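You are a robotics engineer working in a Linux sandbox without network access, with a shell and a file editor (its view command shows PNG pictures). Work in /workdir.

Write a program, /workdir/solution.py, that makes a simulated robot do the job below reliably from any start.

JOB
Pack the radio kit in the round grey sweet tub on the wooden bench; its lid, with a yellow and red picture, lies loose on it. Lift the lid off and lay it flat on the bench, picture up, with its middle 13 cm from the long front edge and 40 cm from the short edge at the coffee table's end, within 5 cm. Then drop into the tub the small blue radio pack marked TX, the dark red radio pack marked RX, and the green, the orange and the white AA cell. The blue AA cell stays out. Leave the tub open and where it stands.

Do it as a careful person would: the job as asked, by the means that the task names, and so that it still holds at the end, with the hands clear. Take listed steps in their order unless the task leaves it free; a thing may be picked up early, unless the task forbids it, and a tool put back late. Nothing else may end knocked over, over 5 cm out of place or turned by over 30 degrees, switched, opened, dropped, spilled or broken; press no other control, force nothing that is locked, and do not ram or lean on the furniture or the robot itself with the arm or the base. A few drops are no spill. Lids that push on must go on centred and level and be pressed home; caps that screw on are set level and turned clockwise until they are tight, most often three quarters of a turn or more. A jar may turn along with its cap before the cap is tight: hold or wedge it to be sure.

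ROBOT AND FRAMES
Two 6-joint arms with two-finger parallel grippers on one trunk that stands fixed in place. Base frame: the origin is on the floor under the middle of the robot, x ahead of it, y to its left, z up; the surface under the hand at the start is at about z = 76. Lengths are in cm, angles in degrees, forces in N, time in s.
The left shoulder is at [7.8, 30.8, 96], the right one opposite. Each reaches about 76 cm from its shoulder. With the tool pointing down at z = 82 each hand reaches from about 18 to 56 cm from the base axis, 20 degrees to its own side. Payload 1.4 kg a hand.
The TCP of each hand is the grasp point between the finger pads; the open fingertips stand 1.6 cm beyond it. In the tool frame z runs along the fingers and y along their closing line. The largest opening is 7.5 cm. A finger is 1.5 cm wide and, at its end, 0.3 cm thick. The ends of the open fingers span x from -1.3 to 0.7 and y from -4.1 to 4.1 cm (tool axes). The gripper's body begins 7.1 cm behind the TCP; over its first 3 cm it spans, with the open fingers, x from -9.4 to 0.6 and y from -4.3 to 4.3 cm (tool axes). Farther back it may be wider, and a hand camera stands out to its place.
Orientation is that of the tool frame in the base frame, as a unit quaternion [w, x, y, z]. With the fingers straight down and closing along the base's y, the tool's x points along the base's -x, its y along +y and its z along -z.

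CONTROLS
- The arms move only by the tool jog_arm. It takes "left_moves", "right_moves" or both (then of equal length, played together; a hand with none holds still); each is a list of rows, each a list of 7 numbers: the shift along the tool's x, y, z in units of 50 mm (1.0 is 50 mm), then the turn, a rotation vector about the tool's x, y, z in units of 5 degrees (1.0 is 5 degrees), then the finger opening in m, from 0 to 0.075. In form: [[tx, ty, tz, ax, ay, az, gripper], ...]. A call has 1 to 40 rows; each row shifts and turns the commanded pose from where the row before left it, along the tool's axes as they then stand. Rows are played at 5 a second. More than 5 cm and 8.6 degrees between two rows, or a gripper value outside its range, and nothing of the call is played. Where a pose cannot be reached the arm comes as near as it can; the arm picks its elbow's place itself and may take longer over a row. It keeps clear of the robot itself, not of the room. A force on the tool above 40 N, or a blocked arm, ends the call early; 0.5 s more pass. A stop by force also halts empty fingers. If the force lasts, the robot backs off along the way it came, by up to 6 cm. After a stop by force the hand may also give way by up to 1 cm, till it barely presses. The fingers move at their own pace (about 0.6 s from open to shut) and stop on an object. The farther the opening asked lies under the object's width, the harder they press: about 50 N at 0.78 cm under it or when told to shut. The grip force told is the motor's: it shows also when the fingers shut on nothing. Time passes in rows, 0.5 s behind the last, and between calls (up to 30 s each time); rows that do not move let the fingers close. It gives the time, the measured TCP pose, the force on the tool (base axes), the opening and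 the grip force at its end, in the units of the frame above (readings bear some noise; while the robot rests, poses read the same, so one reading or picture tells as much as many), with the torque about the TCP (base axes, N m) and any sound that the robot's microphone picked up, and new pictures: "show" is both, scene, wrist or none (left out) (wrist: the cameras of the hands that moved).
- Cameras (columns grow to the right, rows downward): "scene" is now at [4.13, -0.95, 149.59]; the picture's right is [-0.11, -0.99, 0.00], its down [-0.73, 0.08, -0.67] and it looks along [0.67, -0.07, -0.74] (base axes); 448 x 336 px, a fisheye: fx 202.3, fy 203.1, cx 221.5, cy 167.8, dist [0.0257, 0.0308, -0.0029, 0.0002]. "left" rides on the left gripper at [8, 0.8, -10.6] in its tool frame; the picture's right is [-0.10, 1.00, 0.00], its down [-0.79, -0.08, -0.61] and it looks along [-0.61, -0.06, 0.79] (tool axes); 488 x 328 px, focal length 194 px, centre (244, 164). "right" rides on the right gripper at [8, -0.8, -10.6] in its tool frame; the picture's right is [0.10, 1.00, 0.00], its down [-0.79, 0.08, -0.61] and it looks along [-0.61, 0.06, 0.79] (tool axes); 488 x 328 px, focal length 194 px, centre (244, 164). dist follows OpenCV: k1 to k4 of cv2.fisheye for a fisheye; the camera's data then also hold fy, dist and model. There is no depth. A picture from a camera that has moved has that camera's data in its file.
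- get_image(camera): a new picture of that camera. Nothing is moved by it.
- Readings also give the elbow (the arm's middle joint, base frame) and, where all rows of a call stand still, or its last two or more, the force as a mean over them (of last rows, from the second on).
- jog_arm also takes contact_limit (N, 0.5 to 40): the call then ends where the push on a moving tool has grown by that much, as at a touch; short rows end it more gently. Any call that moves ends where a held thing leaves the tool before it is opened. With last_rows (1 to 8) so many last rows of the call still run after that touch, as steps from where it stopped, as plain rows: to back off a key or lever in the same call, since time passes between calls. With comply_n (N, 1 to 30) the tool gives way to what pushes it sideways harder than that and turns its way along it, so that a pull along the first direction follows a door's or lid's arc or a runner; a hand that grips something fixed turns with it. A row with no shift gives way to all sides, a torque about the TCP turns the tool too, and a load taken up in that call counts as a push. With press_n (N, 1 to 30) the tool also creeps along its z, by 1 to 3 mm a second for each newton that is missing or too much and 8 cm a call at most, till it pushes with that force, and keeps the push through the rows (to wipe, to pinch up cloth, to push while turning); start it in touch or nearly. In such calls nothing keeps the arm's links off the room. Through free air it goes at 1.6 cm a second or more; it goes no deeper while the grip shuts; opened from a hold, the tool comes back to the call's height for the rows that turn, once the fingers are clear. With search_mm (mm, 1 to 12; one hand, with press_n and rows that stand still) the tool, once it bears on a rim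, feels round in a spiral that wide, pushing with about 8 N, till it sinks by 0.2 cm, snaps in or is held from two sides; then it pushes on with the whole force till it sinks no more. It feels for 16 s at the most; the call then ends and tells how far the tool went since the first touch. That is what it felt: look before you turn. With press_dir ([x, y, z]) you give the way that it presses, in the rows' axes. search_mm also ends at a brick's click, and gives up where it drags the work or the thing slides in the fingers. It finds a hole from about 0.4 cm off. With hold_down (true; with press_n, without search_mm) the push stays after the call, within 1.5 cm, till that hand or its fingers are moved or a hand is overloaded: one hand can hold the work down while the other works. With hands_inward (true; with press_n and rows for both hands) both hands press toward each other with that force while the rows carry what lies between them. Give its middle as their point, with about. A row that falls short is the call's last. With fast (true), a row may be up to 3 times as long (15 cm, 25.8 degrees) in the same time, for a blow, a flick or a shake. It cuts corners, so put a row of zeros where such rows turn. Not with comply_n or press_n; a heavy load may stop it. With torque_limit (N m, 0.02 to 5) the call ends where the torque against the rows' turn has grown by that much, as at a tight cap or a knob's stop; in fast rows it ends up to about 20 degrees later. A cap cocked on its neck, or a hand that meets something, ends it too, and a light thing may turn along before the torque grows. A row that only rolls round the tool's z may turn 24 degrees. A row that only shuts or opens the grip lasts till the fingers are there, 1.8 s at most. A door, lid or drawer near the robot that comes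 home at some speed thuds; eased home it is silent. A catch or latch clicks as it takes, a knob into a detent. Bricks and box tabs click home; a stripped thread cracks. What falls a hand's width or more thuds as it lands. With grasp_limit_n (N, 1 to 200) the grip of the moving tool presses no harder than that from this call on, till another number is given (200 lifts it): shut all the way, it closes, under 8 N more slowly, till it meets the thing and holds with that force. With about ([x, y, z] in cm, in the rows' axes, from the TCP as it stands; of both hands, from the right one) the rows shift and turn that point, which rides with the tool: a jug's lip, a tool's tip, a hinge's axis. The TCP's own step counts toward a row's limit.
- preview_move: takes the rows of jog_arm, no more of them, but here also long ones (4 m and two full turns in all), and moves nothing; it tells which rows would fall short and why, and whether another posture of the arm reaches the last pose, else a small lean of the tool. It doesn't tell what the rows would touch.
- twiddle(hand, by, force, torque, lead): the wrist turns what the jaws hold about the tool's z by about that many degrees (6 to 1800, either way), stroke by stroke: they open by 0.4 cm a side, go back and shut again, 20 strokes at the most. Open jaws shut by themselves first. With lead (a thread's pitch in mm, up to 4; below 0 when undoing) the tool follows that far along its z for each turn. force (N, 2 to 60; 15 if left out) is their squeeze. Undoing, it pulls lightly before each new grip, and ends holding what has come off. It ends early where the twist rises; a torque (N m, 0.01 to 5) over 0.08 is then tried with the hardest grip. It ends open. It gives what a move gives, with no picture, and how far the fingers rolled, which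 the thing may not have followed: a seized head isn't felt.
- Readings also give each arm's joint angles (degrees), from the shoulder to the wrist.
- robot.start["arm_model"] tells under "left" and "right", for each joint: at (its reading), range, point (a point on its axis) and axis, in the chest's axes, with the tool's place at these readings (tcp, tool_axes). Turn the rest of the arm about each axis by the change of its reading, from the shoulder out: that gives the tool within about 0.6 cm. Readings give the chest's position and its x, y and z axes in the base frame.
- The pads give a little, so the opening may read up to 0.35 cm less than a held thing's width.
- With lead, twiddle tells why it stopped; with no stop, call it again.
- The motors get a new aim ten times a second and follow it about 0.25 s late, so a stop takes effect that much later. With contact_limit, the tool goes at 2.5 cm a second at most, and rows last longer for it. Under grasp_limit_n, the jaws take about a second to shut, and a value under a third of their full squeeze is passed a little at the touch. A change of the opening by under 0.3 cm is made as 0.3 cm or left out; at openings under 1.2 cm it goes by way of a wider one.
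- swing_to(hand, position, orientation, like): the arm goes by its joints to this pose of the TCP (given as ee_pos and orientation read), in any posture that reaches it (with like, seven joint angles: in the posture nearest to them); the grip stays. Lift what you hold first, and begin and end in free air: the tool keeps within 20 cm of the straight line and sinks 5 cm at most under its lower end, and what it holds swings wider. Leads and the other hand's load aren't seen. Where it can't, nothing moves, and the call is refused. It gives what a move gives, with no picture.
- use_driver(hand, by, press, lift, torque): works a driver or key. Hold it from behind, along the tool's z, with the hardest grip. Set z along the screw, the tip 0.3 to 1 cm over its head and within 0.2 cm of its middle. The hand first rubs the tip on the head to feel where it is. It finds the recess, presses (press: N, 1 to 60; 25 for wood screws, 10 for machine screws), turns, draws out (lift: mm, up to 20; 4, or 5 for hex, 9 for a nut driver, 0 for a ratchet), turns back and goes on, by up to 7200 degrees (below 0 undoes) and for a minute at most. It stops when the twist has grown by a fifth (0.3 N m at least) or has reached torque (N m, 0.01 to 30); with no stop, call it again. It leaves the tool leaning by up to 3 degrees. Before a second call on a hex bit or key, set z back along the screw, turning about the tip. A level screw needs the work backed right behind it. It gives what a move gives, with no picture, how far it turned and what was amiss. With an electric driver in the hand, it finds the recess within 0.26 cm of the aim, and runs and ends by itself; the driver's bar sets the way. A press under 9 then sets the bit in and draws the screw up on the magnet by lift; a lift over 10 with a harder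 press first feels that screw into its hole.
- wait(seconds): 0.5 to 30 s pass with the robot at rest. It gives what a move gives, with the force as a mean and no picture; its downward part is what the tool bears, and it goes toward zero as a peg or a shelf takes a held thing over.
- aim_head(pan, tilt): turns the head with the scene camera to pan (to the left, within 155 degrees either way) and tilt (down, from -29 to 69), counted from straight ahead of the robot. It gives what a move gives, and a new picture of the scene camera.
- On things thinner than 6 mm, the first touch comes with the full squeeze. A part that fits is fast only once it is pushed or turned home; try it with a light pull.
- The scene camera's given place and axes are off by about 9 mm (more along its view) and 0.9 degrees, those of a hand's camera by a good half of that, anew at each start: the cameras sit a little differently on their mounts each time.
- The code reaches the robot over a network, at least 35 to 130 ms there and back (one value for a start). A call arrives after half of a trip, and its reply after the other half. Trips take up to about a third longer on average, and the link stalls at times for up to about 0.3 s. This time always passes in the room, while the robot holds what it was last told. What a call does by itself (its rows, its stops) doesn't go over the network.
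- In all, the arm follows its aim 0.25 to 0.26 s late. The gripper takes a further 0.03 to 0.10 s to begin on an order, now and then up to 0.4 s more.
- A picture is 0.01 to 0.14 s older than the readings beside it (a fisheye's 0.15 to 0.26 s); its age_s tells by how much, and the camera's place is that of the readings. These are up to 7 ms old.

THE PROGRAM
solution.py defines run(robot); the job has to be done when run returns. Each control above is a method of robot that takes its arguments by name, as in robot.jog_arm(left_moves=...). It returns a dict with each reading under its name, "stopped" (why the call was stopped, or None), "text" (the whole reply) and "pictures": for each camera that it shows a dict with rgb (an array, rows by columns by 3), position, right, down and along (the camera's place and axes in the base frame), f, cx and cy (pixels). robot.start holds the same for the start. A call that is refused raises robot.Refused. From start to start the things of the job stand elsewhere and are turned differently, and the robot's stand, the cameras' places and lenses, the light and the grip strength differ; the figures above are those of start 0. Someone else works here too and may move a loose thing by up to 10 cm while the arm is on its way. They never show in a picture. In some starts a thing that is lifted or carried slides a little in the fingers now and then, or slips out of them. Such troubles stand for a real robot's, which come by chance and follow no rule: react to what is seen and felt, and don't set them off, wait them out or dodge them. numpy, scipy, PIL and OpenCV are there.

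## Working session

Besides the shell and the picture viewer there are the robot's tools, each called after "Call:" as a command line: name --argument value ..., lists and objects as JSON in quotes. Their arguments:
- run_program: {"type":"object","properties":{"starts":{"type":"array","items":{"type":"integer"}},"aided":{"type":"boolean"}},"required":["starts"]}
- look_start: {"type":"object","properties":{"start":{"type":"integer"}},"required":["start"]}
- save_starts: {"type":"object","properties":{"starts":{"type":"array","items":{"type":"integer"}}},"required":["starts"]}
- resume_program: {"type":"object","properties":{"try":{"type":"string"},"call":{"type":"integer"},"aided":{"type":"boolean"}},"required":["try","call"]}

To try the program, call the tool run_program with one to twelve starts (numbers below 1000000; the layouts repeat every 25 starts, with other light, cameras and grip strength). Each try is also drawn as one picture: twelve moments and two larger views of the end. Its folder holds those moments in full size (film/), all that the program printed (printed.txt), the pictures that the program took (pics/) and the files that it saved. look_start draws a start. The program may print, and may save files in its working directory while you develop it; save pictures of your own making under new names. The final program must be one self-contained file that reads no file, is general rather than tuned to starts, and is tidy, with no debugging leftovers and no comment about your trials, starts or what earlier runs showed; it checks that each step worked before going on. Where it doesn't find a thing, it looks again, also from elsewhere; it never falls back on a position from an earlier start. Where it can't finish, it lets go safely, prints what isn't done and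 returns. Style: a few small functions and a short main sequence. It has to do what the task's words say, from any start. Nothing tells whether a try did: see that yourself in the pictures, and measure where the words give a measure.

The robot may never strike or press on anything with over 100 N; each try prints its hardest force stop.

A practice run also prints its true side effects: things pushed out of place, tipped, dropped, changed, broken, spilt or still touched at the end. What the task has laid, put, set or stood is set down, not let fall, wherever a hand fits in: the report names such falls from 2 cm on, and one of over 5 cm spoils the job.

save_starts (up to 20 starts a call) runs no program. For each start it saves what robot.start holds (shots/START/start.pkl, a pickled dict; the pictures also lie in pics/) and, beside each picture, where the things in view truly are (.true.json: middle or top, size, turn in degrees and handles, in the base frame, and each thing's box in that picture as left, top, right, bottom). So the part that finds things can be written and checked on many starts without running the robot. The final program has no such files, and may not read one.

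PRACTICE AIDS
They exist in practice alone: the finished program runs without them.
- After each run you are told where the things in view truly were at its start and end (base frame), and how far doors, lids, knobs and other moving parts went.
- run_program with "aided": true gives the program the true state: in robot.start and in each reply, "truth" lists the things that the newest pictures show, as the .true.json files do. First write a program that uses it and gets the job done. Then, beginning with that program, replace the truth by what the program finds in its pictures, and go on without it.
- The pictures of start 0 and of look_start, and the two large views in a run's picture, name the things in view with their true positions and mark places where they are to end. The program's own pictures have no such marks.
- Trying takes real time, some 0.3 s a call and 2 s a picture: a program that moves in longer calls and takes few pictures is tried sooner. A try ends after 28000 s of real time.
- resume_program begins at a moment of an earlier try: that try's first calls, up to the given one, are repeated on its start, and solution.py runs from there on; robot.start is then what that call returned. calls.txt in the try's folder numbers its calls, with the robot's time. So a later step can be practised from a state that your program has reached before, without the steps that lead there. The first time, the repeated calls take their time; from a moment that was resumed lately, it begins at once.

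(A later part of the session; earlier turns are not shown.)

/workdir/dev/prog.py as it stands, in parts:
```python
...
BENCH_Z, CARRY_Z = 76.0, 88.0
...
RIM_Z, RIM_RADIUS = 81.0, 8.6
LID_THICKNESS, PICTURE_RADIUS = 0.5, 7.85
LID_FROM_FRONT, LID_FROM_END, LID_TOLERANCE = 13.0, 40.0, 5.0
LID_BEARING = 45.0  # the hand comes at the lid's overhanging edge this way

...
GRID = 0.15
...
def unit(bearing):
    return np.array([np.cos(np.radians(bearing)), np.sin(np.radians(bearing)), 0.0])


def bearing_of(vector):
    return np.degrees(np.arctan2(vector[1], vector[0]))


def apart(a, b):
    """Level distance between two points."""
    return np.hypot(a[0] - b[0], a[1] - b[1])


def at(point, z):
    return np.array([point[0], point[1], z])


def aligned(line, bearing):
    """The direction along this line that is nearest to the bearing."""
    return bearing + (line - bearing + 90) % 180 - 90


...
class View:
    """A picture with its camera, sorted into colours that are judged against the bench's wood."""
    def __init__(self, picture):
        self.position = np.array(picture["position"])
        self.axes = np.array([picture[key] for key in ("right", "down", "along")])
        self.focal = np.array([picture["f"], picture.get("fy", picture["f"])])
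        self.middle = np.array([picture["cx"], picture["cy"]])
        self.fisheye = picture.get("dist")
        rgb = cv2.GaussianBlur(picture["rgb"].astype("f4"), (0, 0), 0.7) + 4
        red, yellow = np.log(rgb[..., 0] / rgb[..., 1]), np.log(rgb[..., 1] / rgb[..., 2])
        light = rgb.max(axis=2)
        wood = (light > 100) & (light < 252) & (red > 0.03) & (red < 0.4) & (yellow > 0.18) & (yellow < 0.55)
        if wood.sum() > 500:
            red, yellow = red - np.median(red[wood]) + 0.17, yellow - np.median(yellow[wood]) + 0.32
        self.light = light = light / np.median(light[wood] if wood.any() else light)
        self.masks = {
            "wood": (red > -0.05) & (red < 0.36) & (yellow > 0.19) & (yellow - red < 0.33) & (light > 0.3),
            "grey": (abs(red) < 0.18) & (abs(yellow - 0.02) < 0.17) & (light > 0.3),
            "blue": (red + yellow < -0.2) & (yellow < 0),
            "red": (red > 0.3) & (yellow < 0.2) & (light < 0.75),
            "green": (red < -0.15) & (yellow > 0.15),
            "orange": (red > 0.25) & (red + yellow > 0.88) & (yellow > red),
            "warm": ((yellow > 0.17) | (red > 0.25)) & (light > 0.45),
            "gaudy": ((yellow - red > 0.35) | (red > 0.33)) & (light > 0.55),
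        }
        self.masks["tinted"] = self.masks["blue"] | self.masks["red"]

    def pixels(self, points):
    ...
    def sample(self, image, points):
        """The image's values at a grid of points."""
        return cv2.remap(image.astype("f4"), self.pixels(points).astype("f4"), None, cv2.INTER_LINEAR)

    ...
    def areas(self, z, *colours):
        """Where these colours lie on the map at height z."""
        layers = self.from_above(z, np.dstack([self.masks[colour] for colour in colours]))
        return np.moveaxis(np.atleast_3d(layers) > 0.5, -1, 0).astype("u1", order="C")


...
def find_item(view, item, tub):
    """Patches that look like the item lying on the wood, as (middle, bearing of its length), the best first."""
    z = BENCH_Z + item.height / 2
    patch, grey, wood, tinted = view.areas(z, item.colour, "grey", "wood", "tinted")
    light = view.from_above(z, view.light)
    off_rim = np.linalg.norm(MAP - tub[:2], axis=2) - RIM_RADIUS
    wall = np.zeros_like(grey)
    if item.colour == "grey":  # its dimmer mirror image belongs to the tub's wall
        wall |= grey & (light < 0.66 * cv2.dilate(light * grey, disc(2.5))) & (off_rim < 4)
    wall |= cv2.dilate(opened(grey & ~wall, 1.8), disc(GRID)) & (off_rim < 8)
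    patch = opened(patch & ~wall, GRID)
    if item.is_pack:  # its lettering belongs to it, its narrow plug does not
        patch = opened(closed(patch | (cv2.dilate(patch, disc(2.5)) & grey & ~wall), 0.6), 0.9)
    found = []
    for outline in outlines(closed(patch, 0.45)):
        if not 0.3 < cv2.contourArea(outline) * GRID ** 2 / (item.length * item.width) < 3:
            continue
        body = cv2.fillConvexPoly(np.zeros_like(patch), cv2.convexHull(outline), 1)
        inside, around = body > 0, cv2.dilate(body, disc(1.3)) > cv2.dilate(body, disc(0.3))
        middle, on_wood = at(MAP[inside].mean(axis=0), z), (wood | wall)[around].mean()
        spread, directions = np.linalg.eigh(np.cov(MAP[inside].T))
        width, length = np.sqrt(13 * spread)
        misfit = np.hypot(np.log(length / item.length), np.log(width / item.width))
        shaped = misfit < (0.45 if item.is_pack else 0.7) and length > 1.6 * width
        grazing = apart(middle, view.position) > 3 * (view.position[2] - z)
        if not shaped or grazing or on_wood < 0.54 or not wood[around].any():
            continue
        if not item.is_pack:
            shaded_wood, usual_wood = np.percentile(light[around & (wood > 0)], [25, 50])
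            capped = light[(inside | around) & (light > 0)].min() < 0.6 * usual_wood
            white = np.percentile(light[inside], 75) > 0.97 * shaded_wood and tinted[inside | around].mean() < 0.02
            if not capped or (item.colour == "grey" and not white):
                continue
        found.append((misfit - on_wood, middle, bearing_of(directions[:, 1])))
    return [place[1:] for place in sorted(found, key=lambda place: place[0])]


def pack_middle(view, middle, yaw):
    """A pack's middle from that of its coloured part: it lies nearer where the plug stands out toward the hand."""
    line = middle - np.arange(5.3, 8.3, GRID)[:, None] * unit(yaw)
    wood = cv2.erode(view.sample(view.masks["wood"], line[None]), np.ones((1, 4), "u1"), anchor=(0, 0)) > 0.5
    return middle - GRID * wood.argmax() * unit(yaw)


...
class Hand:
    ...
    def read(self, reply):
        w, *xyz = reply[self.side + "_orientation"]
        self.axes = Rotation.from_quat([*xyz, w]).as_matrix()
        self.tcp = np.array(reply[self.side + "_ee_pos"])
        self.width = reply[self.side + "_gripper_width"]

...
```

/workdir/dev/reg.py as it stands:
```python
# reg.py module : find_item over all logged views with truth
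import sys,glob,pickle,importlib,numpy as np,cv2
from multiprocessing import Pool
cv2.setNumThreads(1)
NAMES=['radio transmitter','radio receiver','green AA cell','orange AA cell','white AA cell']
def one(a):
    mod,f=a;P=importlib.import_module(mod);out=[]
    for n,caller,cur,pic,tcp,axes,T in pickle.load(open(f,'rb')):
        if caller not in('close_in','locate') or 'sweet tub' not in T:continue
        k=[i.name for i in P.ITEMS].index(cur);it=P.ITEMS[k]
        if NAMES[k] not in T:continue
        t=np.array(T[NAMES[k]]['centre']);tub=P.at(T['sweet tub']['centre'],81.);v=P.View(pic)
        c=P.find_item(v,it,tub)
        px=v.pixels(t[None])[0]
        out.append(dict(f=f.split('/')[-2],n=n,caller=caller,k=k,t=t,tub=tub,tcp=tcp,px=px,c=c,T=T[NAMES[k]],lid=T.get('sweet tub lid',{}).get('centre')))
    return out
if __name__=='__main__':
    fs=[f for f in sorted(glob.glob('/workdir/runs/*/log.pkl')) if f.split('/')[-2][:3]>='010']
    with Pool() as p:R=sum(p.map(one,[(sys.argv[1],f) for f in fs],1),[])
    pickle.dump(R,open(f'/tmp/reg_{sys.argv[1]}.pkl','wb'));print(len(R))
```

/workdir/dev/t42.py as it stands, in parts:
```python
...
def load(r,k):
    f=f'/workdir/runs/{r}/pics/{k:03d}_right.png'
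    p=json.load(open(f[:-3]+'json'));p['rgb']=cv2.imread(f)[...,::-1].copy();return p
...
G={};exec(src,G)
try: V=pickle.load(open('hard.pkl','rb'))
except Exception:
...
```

View /tmp/m1.png

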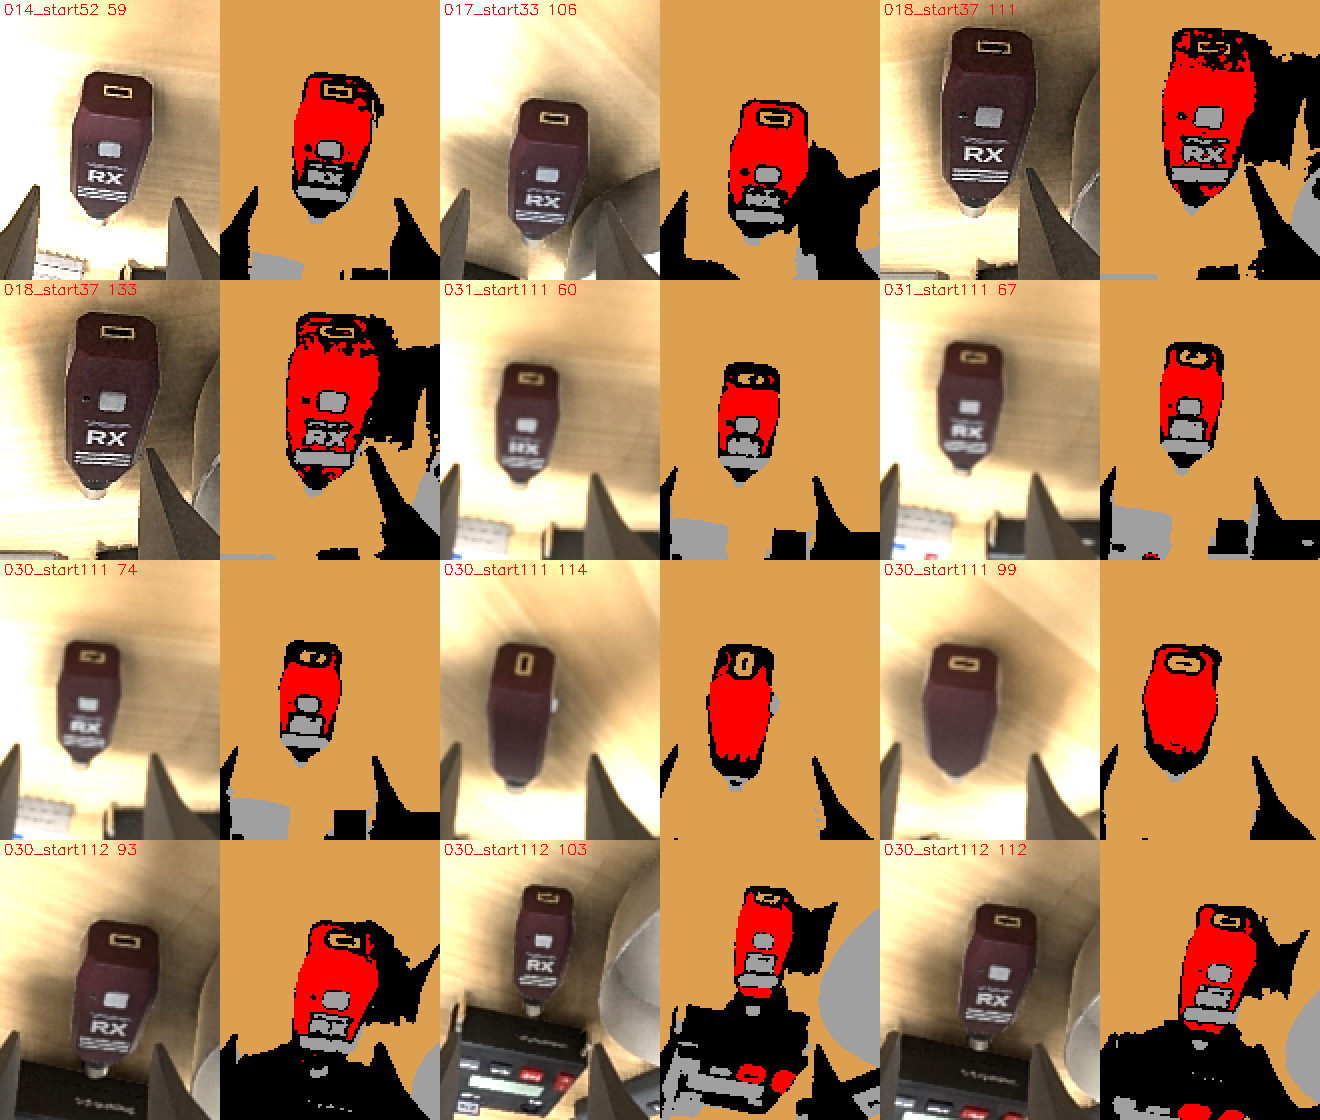

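```bash
cd /workdir/dev && cat > t43.py <<'E'
import cv2,numpy as np,pickle
src=open('prog.py').read().replace("        self.masks = {","        self.red,self.yellow=red,yellow\n        self.masks = {")
G={};exec(src,G);V=pickle.load(open('hard.pkl','rb'));ims=[]
def cm(a,lo,hi):return cv2.applyColorMap(np.clip((a-lo)/(hi-lo)*255,0,255).astype('u1'),cv2.COLORMAP_TURBO)
for name,p,tub in [V[i] for i in (0,1,2,4,7,9,10)]:
    v=G['View'](p);s=np.s_[50:190,195:305]
    im=np.vstack([np.clip(p['rgb'][s][...,::-1]*2.0,0,255).astype('u1'),cm(v.red[s],-.1,.6),cm(v.yellow[s],-.2,.6),cm((v.red-v.yellow)[s],-.4,.4),cm(v.light[s],0,.5)])
    ims.append(cv2.resize(im,None,fx=1.8,fy=1.8,interpolation=cv2.INTER_NEAREST))
H=ims[0].shape[0]//5;bar=np.zeros((H*5,90,3),'u1')
for k,(lo,hi) in enumerate(((-.1,.6),(-.2,.6),(-.4,.4),(0,.5)),1):
    bar[k*H:(k+1)*H,:30]=cm(np.linspace(hi,lo,H)[:,None].repeat(30,1),lo,hi)
    for t in np.arange(lo,hi-.01,.1):cv2.putText(bar,'%.1f'%t,(34,int(k*H+H*(hi-t)/(hi-lo))),0,.4,(255,255,255))
cv2.imwrite('/tmp/m1.png',np.hstack(ims+[bar]))
E
python t43.py
```

```text
(no output)
```

View /tmp/m1.png

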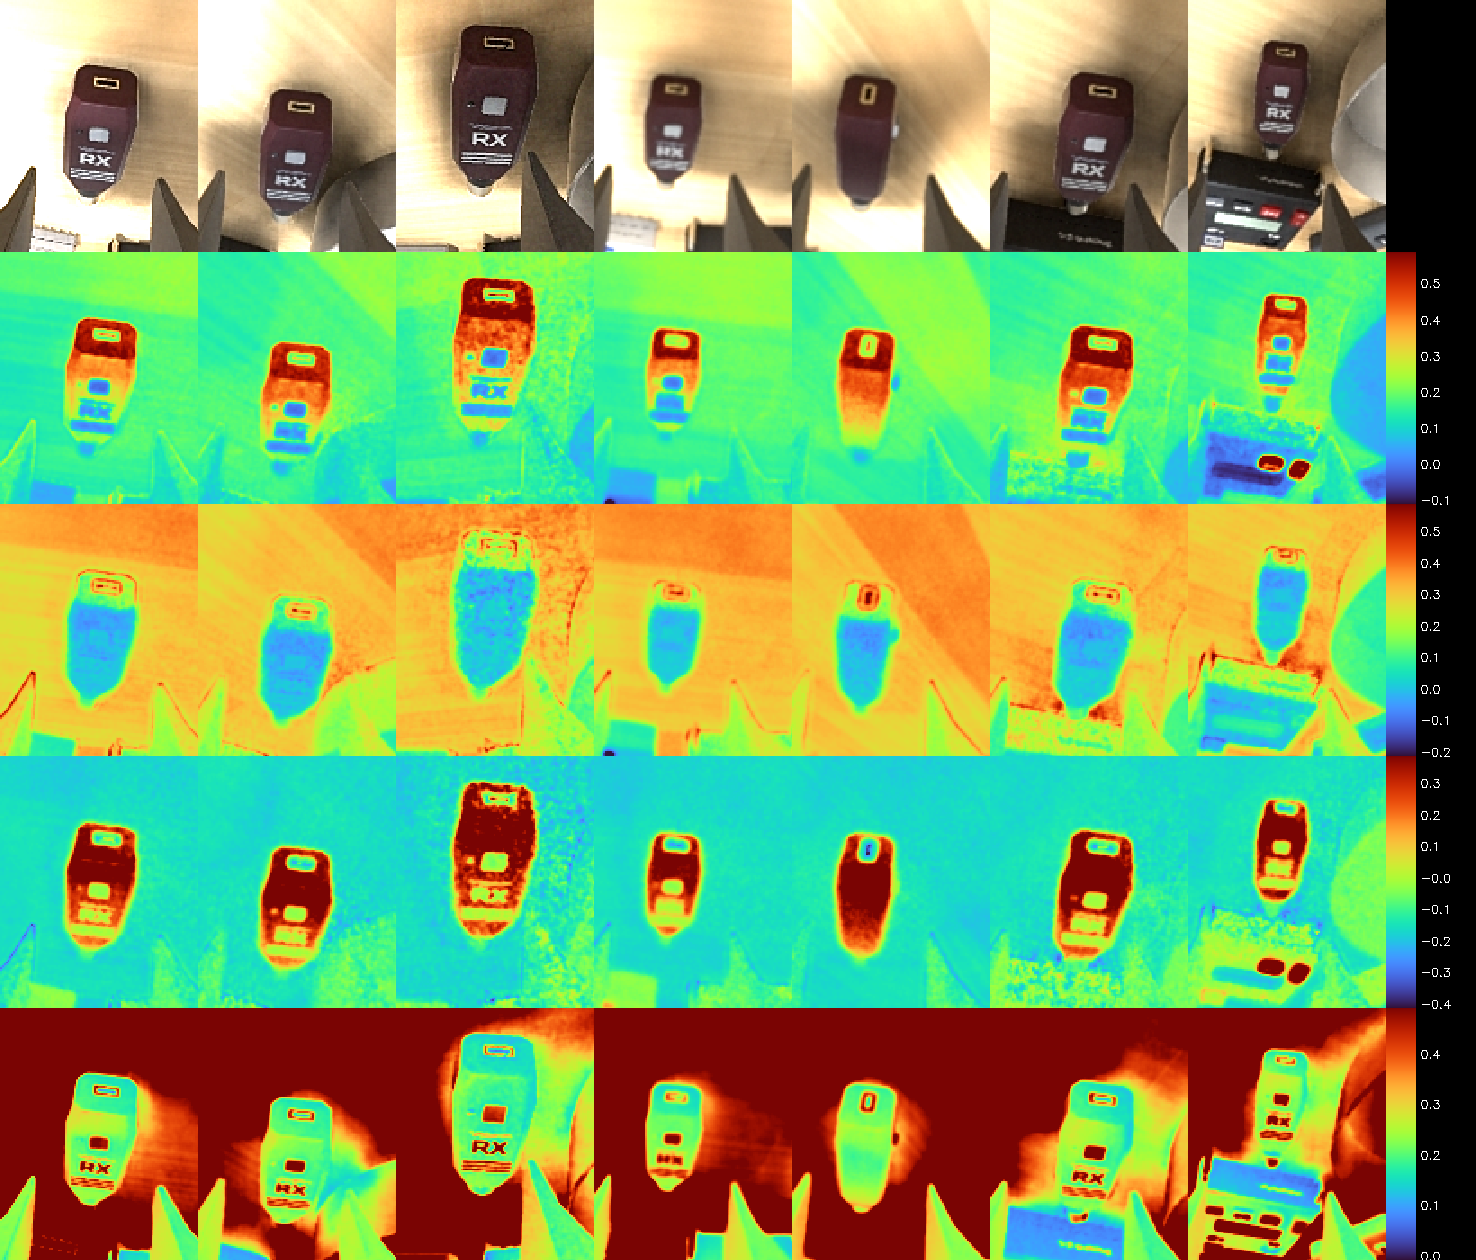

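```bash
cd /workdir/dev && python - <<'E'
s=open('prog.py').read()
def rep(a,b):
    global s
    assert s.count(a)==1,(a,s.count(a));s=s.replace(a,b)
rep('''        self.masks = {
            "wood": (red > -0.05) & (red < 0.36) & (yellow > 0.19) & (yellow - red < 0.33) & (light > 0.3),
''','''        brown = (red > -0.05) & (red < 0.36) & (yellow > 0.19) & (yellow - red < 0.33)
        self.masks = {
            "wood": brown & (light > 0.3),
            "bare": brown & (light > np.where(yellow > 0.25, 0.14, 0.3)),  # wood, also in deep shade
''')
rep('''"red": (red > 0.3) & (yellow < 0.2) & (light < 0.75),''','''"red": (red - yellow > 0.17) & (red > 0.15) & (yellow < 0.3) & (light < 0.75),''')
rep('''    patch, grey, wood, tinted = view.areas(z, item.colour, "grey", "wood", "tinted")
''','''    patch, grey, wood, bare = view.areas(z, item.colour, "grey", "wood", "bare")
    tinted, = view.areas(z, "tinted")
''')
rep("(wood | wall)[around].mean()","(bare | wall)[around].mean()")
rep('''    """A pack's middle from that of its coloured part: it lies nearer where the plug stands out toward the hand."""
    line = middle - np.arange(5.3, 8.3, GRID)[:, None] * unit(yaw)
    wood = cv2.erode(view.sample(view.masks["wood"], line[None]), np.ones((1, 4), "u1"), anchor=(0, 0)) > 0.5
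    return middle - GRID * wood.argmax() * unit(yaw)
''','''    """A pack's middle with its plug, from that of its coloured part. Fingers there are clear of its power button."""
    back, across = np.mgrid[2.5:7.0:GRID, -1:1:GRID][..., None]
    strip = at(middle, BENCH_Z + 0.3) - back * unit(yaw) + across * unit(yaw + 90)
    beyond_end = view.sample(view.masks["bare"], strip).mean(axis=1) > 0.85
    return middle + (PACK_LENGTH / 2 - back[beyond_end].min()) * unit(yaw) if beyond_end.any() else middle
''')
rep("LID_THICKNESS, PICTURE_RADIUS = 0.5, 7.85\n","LID_THICKNESS, PICTURE_RADIUS = 0.5, 7.85\nPACK_LENGTH = 9.4\n")
open('prog.py','w').write(s)
E
python t42.py; sed -i 's/        out.append(dict(f=/        c0=[x for x in c if P.apart(x[0],t)<5];yaw=P.bearing_of(axes[:,1])-90;pm=None\n        if it.is_pack and c0:yaw=P.aligned(c0[0][1],yaw);pm=(P.pack_middle(v,c0[0][0],yaw)-c0[0][0])@P.unit(yaw)\n        out.append(dict(pm=pm,yaw=yaw,f=/' reg.py; python reg.py prog; python regsum.py prog_v7 prog
```

```text
014_start52 59
    cand [ 46.95 -12.42  77.35] L7.3 W3.0 misfit 0.08 on_wood 0.92 shaped True graz False
  -> [(array([ 46.95, -12.42]), 0)]
017_start33 106
    cand [ 49.03 -11.87  77.35] L8.1 W3.1 misfit 0.13 on_wood 0.89 shaped True graz False
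  -> [(array([ 49.03, -11.87]), 38)]
018_start37 111
    cand [ 46.14 -10.99  77.35] L7.4 W3.2 misfit 0.03 on_wood 0.90 shaped True graz False
  -> [(array([ 46.14, -10.99]), -16)]
018_start37 133
    cand [ 45.94 -10.94  77.35] L7.6 W3.1 misfit 0.06 on_wood 0.92 shaped True graz False
  -> [(array([ 45.94, -10.94]), -16)]
031_start111 60
    cand [ 46.36 -12.91  77.35] L6.2 W2.8 misfit 0.24 on_wood 0.89 shaped True graz False
  -> [(array([ 46.36, -12.91]), -2)]
031_start111 67
    cand [ 46.51 -12.93  77.35] L6.4 W2.8 misfit 0.22 on_wood 0.90 shaped True graz False
  -> [(array([ 46.51, -12.93]), -2)]
030_start111 74
    cand [ 46.73 -13.32  77.35] L6.6 W2.8 misfit 0.20 on_wood 0.92 shaped True graz False
  -> [(array([ 46.73, -13.32]), -3)]
030_start111 114
    cand [ 46.   -21.14  77.35] L7.1 W2.5 misfit 0.27 on_wood 0.92 shaped True graz False
  -> [(array([ 46.  , -21.14]), 46)]
030_start111 99
    cand [ 44.12 -18.55  77.35] L7.2 W3.0 misfit 0.11 on_wood 0.97 shaped True graz False
  -> [(array([ 44.12, -18.55]), 30)]
030_start112 93
    cand [ 54.23 -11.33  77.35] L8.2 W3.4 misfit 0.12 on_wood 0.88 shaped True graz False
  -> [(array([ 54.23, -11.33]), 19)]
030_start112 103
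    cand [ 53.64 -11.75  77.35] L7.3 W3.1 misfit 0.06 on_wood 0.89 shaped True graz False
  -> [(array([ 53.64, -11.75]), 19)]
030_start112 112
    cand [ 54.08 -11.21  77.35] L7.5 W3.3 misfit 0.03 on_wood 0.88 shaped True graz False
  -> [(array([ 54.08, -11.21]), 19)]
2057
prog_v7 (0, 'close_in') hit 283/283 false in 0/288
prog_v7 (0, 'locate') hit 93/94 false in 2/138
prog_v7 (1, 'close_in') hit 319/327 false in 2/343
prog_v7 (1, 'locate') hit 82/92 false in 0/152
prog_v7 (2, 'close_in') hit 269/269 false in 1/271
prog_v7 (2, 'locate') hit 86/86 false in 0/93
prog_v7 (3, 'close_in') hit 266/266 false in 5/278
prog_v7 (3, 'locate') hit 71/72 false in 0/93
prog_v7 (4, 'close_in') hit 281/281 false in 18/288
prog_v7 (4, 'locate') hit 97/98 false in 19/113
prog (0, 'close_in') hit 283/283 false in 0/288
prog (0, 'locate') hit 93/94 false in 2/138
prog (1, 'close_in') hit 327/327 false in 2/343
prog (1, 'locate') hit 82/92 false in 0/152
prog (2, 'close_in') hit 269/269 false in 1/271
prog (2, 'locate') hit 86/86 false in 0/93
prog (3, 'close_in') hit 266/266 false in 5/278
prog (3, 'locate') hit 71/72 false in 5/93
prog (4, 'close_in') hit 281/281 false in 20/288
prog (4, 'locate') hit 97/98 false in 20/113
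```

View /tmp/m1.png

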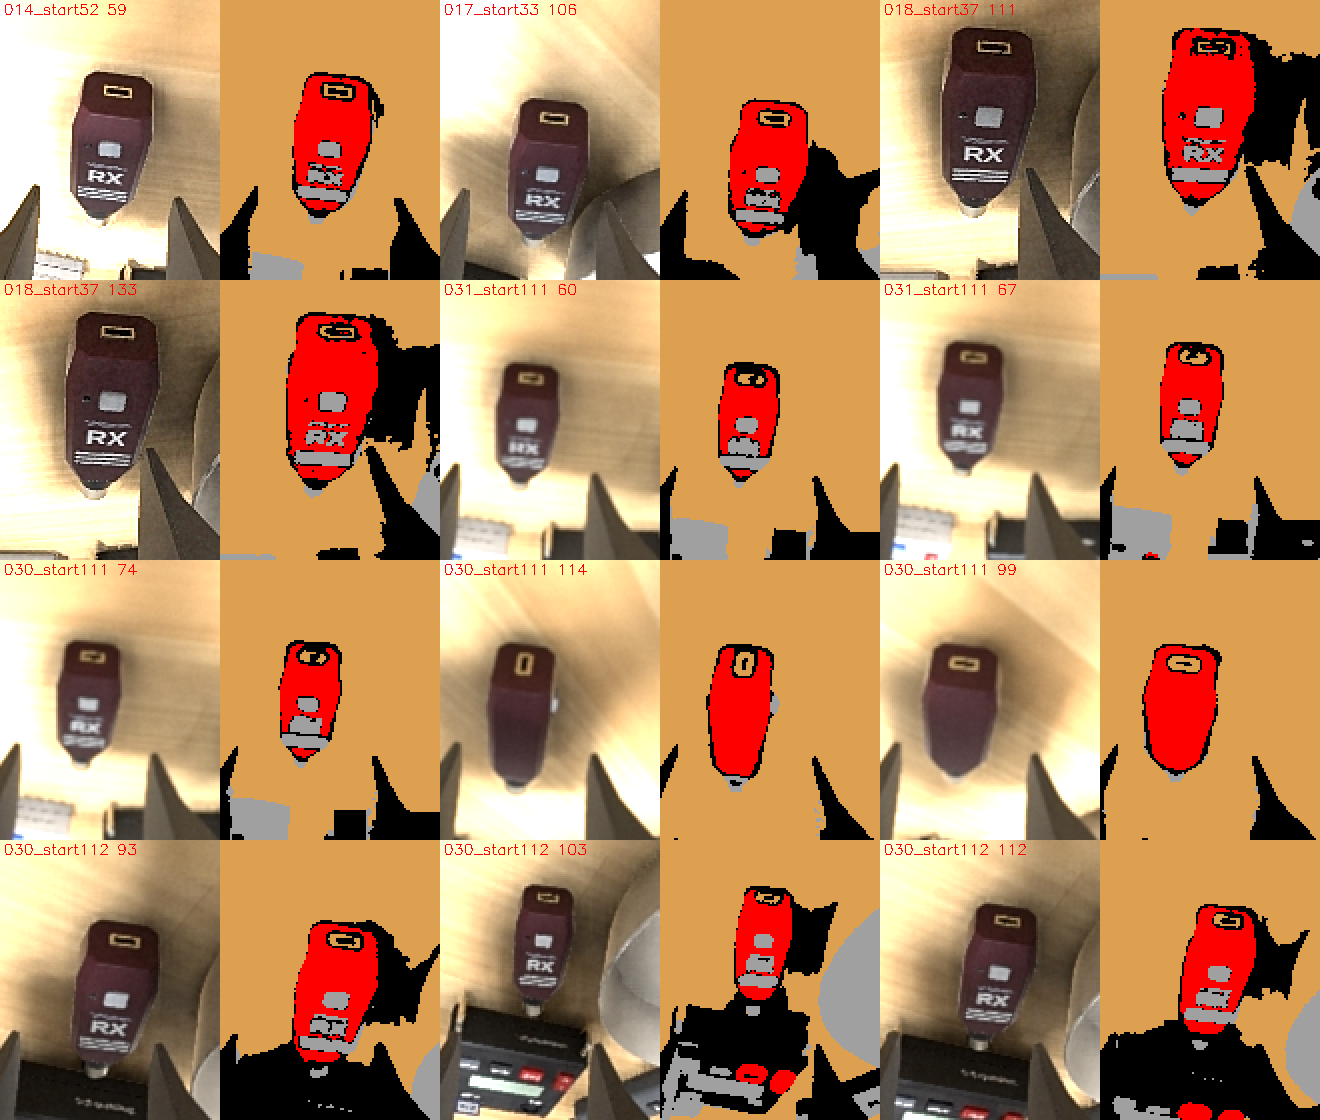

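```bash
cd /workdir/dev && python regsum.py prog -v | grep '^fp' | awk '$4==3 || $4==1'; python - <<'E'
import pickle,numpy as np
R=pickle.load(open('/tmp/reg_prog.pkl','rb'))
rows=[]
for r in R:
    if r['pm'] is None or r['caller']!='close_in' or r['tcp'][2]>83.2 or r['t'][2]>78.2:continue
    T=r['T'];plug=np.cos(np.radians(T['yaw']+90-r['yaw']));h=T['foot_top_z'][1]-T['foot_top_z'][0]
    c=[x for x in r['c'] if np.hypot(*(x[0]-r['t'])[:2])<5][0][0];u=np.array([np.cos(np.radians(r['yaw'])),np.sin(np.radians(r['yaw'])),0])
    rows.append((r['f'],r['n'],r['k'],round(r['pm'],2),round(plug,1),round(h,1),round((c-r['t'])@u+r['pm'],1),T['yaw']))
a=np.array([x[2:7] for x in rows]);print(len(a))
for k in (0,1):
    m=(a[:,0]==k)&(a[:,2]>.9)&(a[:,3]<2.9);print(k,m.sum(),'shift pct',np.percentile(a[m,1],[0,5,25,50,75,95,100]).round(2),'vs true',np.percentile(a[m,4],[5,25,50,75,95]).round(1))
for x in rows:
    if x[4]<.9 or x[5]>=2.9 or not .3<x[3]<1.9:print(*x)
E
```

```text
fp 014_start54 100 3 locate [array([ 30.8, -45.5])] [ 40.  -23.2  76.7]
fp 017_start33 179 3 close_in [array([28.2,  9.5])] [ 46.7 -17.6  76.7]
fp 019_start62 70 1 close_in [array([ 64.3, -19.6])] [ 54.1 -24.5  77.3]
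fp 019_start63 116 3 locate [array([ 32.3, -46.5])] [ 57.9 -34.4  76.7]
fp 019_start65 101 3 locate [array([ 30.6, -45. ])] [ 56.5 -26.4  76.7]
fp 021_start77 122 1 close_in [array([ 66.4, -17. ])] [ 47.7 -13.5  77.3]
fp 021_start77 215 3 close_in [array([ 58.4, -57.8])] [ 51.5 -25.7  76.7]
fp 025_start86 107 3 close_in [array([ 62.9, -59.9])] [ 59.6 -31.9  76.7]
fp 025_start86 109 3 close_in [array([ 62.2, -58.7])] [ 59.6 -31.9  76.7]
fp 025_start88 104 3 locate [array([ 31.7, -46.8])] [ 57.9 -34.4  76.7]
fp 028_start46 106 3 locate [array([ 30.4, -42.9])] [ 55.8 -17.7  76.7]
fp 028_start46 112 3 close_in [array([32.1,  6.3])] [ 55.8 -17.7  76.7]
204
0 85 shift pct [-0.2  -0.17  0.1   0.4   0.7   1.12  1.45] vs true [-0.7 -0.3 -0.1  0.2  0.6]
1 90 shift pct [-0.05  0.1   0.4   0.62  1.    1.15  1.3 ] vs true [-0.6 -0.3  0.   0.3  0.6]
010_start25 49 0 -0.05 1.0 2.7 0.0 -90.0
012_start29 41 0 0.25 1.0 2.7 0.3 -90.0
012_start30 40 0 0.25 1.0 2.7 -0.2 -90.0
012_start31 41 0 0.25 1.0 2.7 0.3 -90.0
012_start31 61 1 0.25 1.0 2.7 0.3 -90.0
012_start32 39 0 0.25 1.0 2.7 -0.2 -90.0
012_start35 39 0 -0.2 1.0 2.7 0.3 -90.0
012_start35 61 1 0.1 1.0 2.7 0.6 -90.0
013_start38 44 0 0.25 1.0 2.7 0.4 -90.0
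013_start40 41 0 0.1 1.0 2.7 0.0 -90.0
013_start40 63 1 0.1 1.0 2.7 0.1 -90.0
013_start44 41 0 0.25 1.0 2.7 0.1 -90.0
014_start50 43 0 0.1 1.0 2.7 0.1 -90.0
014_start51 43 0 0.25 1.0 2.7 -0.3 -90.0
014_start54 40 0 0.1 1.0 2.7 0.3 -90.0
014_start54 62 1 0.25 1.0 2.7 0.4 -90.0
014_start55 41 0 0.25 1.0 2.7 -0.1 -90.0
014_start56 41 0 0.1 1.0 2.7 0.1 -90.0
014_start57 73 1 0.55 -1.0 3.3 0.0 95.0
014_start57 86 1 0.55 -0.7 3.3 0.1 58.0
014_start57 101 1 0.7 -0.7 3.3 0.2 58.0
014_start57 117 1 0.55 -0.7 3.3 0.2 57.0
014_start57 130 1 0.7 -0.7 3.3 0.2 56.0
014_start57 143 1 0.55 -0.7 3.3 0.1 55.0
014_start57 158 1 0.7 -0.7 3.3 0.2 56.0
014_start57 173 1 0.7 -0.6 3.3 0.3 55.0
014_start57 185 1 0.55 -0.7 3.3 0.2 56.0
014_start57 197 1 0.55 -0.6 3.3 0.1 55.0
014_start57 212 1 0.55 -0.7 3.3 0.2 57.0
014_start60 40 0 0.1 1.0 2.7 0.4 -90.0
014_start60 60 1 0.1 1.0 2.7 0.6 -90.0
017_start31 48 0 0.1 1.0 2.7 0.7 -56.0
017_start31 80 1 0.25 1.0 2.7 0.4 -90.0
017_start32 62 0 0.4 0.9 3.3 0.8 -35.0
017_start34 59 0 0.1 -0.9 3.3 0.5 83.0
018_start35 40 0 -0.05 1.0 2.7 0.4 -90.0
018_start35 57 0 -0.05 1.0 2.7 1.5 31.0
018_start35 93 1 -0.05 1.0 2.7 0.5 -90.0
018_start35 111 1 -1.4 -1.0 2.7 2.5 -143.0
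018_start35 126 1 -2.0 0.7 3.3 2.5 -22.0
018_start36 99 1 -0.95 -1.0 2.7 0.0 -138.0
018_start37 71 0 -0.8 -1.0 2.7 0.3 -163.0
019_start61 87 1 -0.65 1.0 3.1 1.5 -137.0
019_start63 76 1 0.25 1.0 2.7 0.1 -121.0
019_start64 41 0 0.25 1.0 2.7 -0.0 -90.0
019_start65 41 0 0.25 1.0 2.7 0.0 -90.0
019_start65 63 1 0.25 1.0 2.7 0.1 -90.0
019_start67 38 0 0.25 1.0 2.7 -0.2 -90.0
021_start75 41 0 0.25 1.0 2.7 0.2 -90.0
021_start75 55 0 -0.2 1.0 2.7 0.1 -85.0
021_start75 79 0 -0.2 -0.1 3.3 0.5 29.0
021_start75 100 1 0.25 1.0 2.7 0.5 -80.0
021_start75 111 1 0.25 1.0 2.7 0.3 -79.0
021_start76 41 0 0.25 1.0 2.7 -0.3 -90.0
021_start76 59 0 0.25 1.0 2.7 0.1 -61.0
021_start77 54 0 0.1 -1.0 3.1 -4.4 75.0
021_start77 64 0 0.7 -1.0 3.1 -0.3 75.0
021_start78 85 0 -0.8 1.0 3.1 0.8 -88.0
022_start75 40 0 0.1 1.0 2.7 0.1 -90.0
022_start75 68 0 -0.2 1.0 2.7 0.7 -45.0
022_start75 84 0 0.1 1.0 2.7 0.7 -44.0
022_start75 107 0 -0.05 -1.0 3.1 -0.1 63.0
022_start75 155 1 -1.7 1.0 3.1 0.9 -89.0
022_start75 169 1 -1.7 1.0 3.1 1.1 -73.0
022_start75 190 1 -0.95 0.2 3.3 2.0 87.0
022_start76 41 0 0.25 1.0 2.7 -0.2 -90.0
022_start76 57 0 -0.2 -0.2 3.3 -0.2 8.0
022_start79 41 0 0.1 1.0 2.7 0.4 -90.0
022_start79 53 0 -0.05 1.0 2.7 0.2 -86.0
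022_start79 73 0 0.1 1.0 2.7 0.4 -69.0
022_start79 100 1 0.25 1.0 2.7 0.4 -86.0
022_start79 131 1 -1.4 -1.0 2.7 0.7 58.0
025_start80 42 0 0.1 1.0 2.7 -0.1 -90.0
025_start81 43 0 -0.05 1.0 2.7 0.2 -90.0
025_start81 65 1 0.25 1.0 2.7 0.3 -90.0
025_start82 42 0 0.25 1.0 2.7 -0.2 -90.0
025_start85 40 0 0.1 1.0 2.7 0.4 -90.0
025_start85 62 1 0.25 1.0 2.7 0.5 -90.0
025_start89 42 0 0.25 1.0 2.7 0.2 -90.0
025_start89 78 1 0.55 -1.0 3.1 0.3 86.0
028_start22 46 0 -0.2 1.0 2.7 0.3 -90.0
028_start22 69 1 -0.05 1.0 2.7 0.6 -90.0
028_start47 43 0 -0.2 1.0 2.7 0.4 -90.0
028_start47 65 1 -0.05 1.0 2.7 0.6 -90.0
028_start48 42 0 0.1 1.0 2.7 0.1 -90.0
028_start48 65 1 0.25 1.0 2.7 0.4 -90.0
031_start107 42 0 0.25 1.0 2.7 -0.2 -90.0
031_start110 40 0 0.1 1.0 2.7 0.4 -90.0
031_start110 62 1 -0.05 1.0 2.7 0.6 -90.0
```

```bash
cd /workdir/dev && sed 's/found.append((misfit - on_wood, middle, bearing_of(directions\[:, 1\])))/found.append((misfit - on_wood, middle, bearing_of(directions[:, 1]), on_wood, misfit))/' prog.py > progx.py && python reg.py progx && python - <<'E'
import pickle,numpy as np
R=pickle.load(open('/tmp/reg_progx.pkl','rb'));d=lambda a,b:np.hypot(*(np.array(a)[:2]-np.array(b)[:2]))
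T=[];F=[]
for r in R:
    x0=r['tub'][0]-23
    for j,c in enumerate(r['c']):
        if d(c[0],r['t'])<5:
            if r['t'][2]<78.2 and d(r['t'],r['tub'])>8.5:T.append((round(c[2],2),r['k'],r['caller'],r['f'],r['n'],j,round(d(r['t'],r['tub']),1)))
        elif d(c[0],r['tub'])>7 and x0<c[0][0]<x0+42 and -80<c[0][1]<60 and r['caller']=='locate' and d(c[0],r['lid'])>12:F.append((round(c[2],2),r['k'],r['f'],r['n'],j,c[0][:2].round(),round(c[3],2)))
T.sort();print(len(T));[print(*t) for t in T[:28]];print();F.sort(key=lambda x:x[0]);[print(*t) for t in F]
E
cat > t44.py <<'E'
import cv2,numpy as np,pickle,prog as P
L=[('017_start32',62),('017_start34',59),('018_start35',57),('018_start35',111),('018_start35',126),('018_start36',99),('018_start37',71),('019_start61',87),('021_start75',79),('021_start77',64),('021_start78',85),('022_start75',107),('022_start75',155),('022_start75',190),('022_start76',57),('022_start79',131),('025_start89',78),('031_start110',62),('031_start111',78),('014_start57',73)]
ims=[]
for f,n in L:
    _,caller,cur,pic,tcp,axes,T=next(e for e in pickle.load(open(f'/workdir/runs/{f}/log.pkl','rb')) if e[0]==n)
    it=next(i for i in P.ITEMS if i.name==cur);v=P.View(pic);c=P.find_item(v,it,P.at(T['sweet tub']['centre'],81.))
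    m,b=min(c,key=lambda x:P.apart(x[0],tcp));b=P.aligned(b,P.bearing_of(axes[:,1])-90);g=P.pack_middle(v,m,b)
    G=np.indices((420,200)).transpose(1,2,0)/30-[7.5,100/30]
    im=np.clip(v.sample(pic['rgb'],P.at(g,77.5)+G[...,:1]*P.unit(b)+G[...,1:]*P.unit(b+90))*1.7,0,255).astype('u1')[...,::-1].copy()
    for y in (-.75,.75):cv2.line(im,(0,int(225+30*y)),(200,int(225+30*y)),(0,255,0))
    y=int(225+30*(m-g)@P.unit(b));cv2.line(im,(0,y),(40,y),(255,0,0),2);cv2.putText(im,f'{f} {n}',(2,14),0,.45,(0,0,255));ims.append(im)
cv2.imwrite('/tmp/m1.png',np.vstack([np.hstack((ims+[ims[0]*0])[k:k+7]) for k in range(0,21,7)]))
E
python t44.py
```

```text
2057
1959
0.56 0 locate 017_start32 56 0 23.3
0.58 0 close_in 017_start32 60 0 23.3
0.58 1 locate 018_start35 105 0 12.9
0.59 0 close_in 017_start32 58 0 23.3
0.61 0 close_in 017_start32 62 0 23.3
0.61 1 locate 018_start37 85 0 17.9
0.62 0 locate 018_start37 64 0 18.5
0.63 1 locate 013_start37 54 0 17.2
0.64 3 locate 013_start44 97 0 23.6
0.68 1 locate 022_start79 93 0 21.1
0.69 0 close_in 019_start62 40 0 20.6
0.69 0 locate 021_start75 49 0 19.1
0.69 0 locate 022_start75 78 0 16.1
0.7 1 locate 017_start34 78 0 19.3
0.71 0 locate 010_start26 38 0 21.9
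0.71 0 locate 021_start76 35 0 20.9
0.71 0 locate 022_start76 35 0 23.3
0.71 1 locate 018_start36 92 0 11.8
0.72 0 close_in 021_start77 42 0 20.5
0.72 0 locate 018_start35 51 0 13.0
0.72 2 locate 022_start75 219 0 26.9
0.72 2 locate 022_start76 117 0 25.2
0.73 0 close_in 025_start84 40 0 13.6
0.73 0 locate 013_start7 34 0 20.7
0.73 0 locate 017_start32 34 0 20.6
0.73 0 locate 019_start67 32 0 20.7
0.73 0 locate 025_start80 36 0 20.5
0.73 0 locate 025_start82 36 0 20.5

0.55 3 025_start88 104 1 [ 32. -47.] 0.14
0.58 3 019_start65 101 1 [ 31. -45.] 0.38
0.59 3 014_start54 100 1 [ 31. -46.] 0.31
0.59 4 021_start78 307 1 [49. 59.] 0.24
0.62 3 028_start46 106 0 [ 30. -43.] 0.32
0.63 3 019_start63 116 1 [ 32. -47.] 0.35
0.66 4 021_start78 273 1 [33. 17.] 0.63
0.71 4 010_start26 126 1 [52.  5.] 0.47
0.71 4 022_start76 198 1 [52.  5.] 0.38
0.72 4 025_start84 133 1 [54. -1.] 0.35
0.73 4 017_start34 144 1 [56.  1.] 0.49
0.75 4 014_start56 121 0 [57.  2.] 0.17
0.75 4 014_start59 119 1 [55.  1.] 0.5
0.76 4 013_start40 123 1 [56.  2.] 0.33
0.76 4 025_start81 128 1 [56.  0.] 0.46
0.76 4 028_start48 131 1 [57.  8.] 0.13
0.78 4 025_start80 132 1 [53.  1.] 0.48
0.79 4 021_start77 258 1 [56.  2.] 0.52
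0.8 4 028_start46 134 0 [58.  8.] 0.18
0.81 4 012_start31 119 1 [58.  2.] 0.33
0.83 4 017_start31 183 1 [59.  2.] 0.62
0.84 4 028_start22 140 1 [57. 13.] 0.67
0.87 4 014_start60 123 0 [50. -1.] 0.67
0.88 4 021_start77 271 1 [59.  7.] 0.64
0.91 4 019_start64 136 1 [56.  4.] 0.27
1.0 0 012_start29 35 1 [ 63. -47.] 0.44
1.0 0 014_start60 34 1 [ 60. -50.] 0.44
```

View /tmp/m1.png

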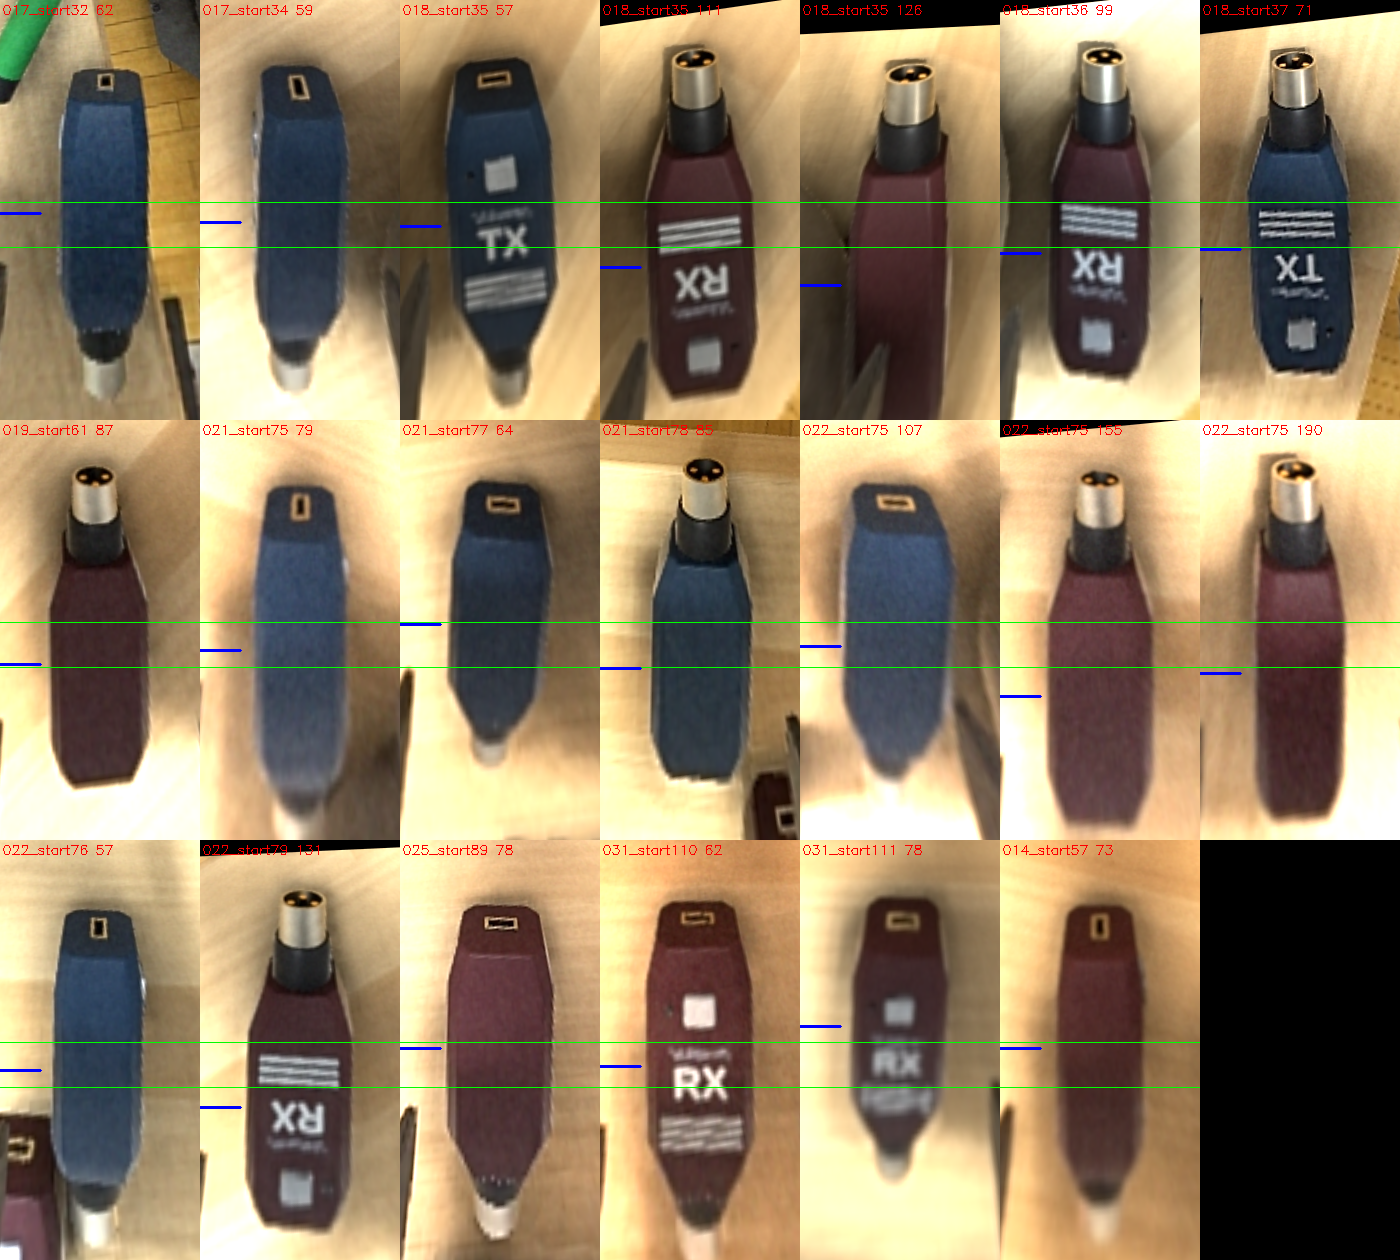

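```bash
cd /workdir/dev && cat > t45.py <<'E'
import cv2,numpy as np,pickle,prog as P
L=[('028_start46',106),('019_start63',116),('014_start54',100),('019_start65',101)]
ims=[]
for f,n in L:
    _,caller,cur,pic,tcp,axes,T=next(e for e in pickle.load(open(f'/workdir/runs/{f}/log.pkl','rb')) if e[0]==n)
    it=next(i for i in P.ITEMS if i.name==cur);v=P.View(pic);c=P.find_item(v,it,P.at(T['sweet tub']['centre'],81.))
    im=pic['rgb'][...,::-1].copy();o=np.zeros_like(im);o[v.masks['bare']]=(40,80,110);o[v.masks['wood']]=(80,160,220);o[v.masks['orange']]=(0,0,255)
    for m,b in c:
        for i in (im,o):cv2.circle(i,tuple(v.pixels(m[None])[0].astype(int).tolist()),14,(0,255,0))
    ims.append(np.hstack([im[:200],o[:200]]))
cv2.imwrite('/tmp/m1.png',cv2.resize(np.vstack(ims),None,fx=1.3,fy=1.3))
E
python t45.py
```

```text
(no output)
```

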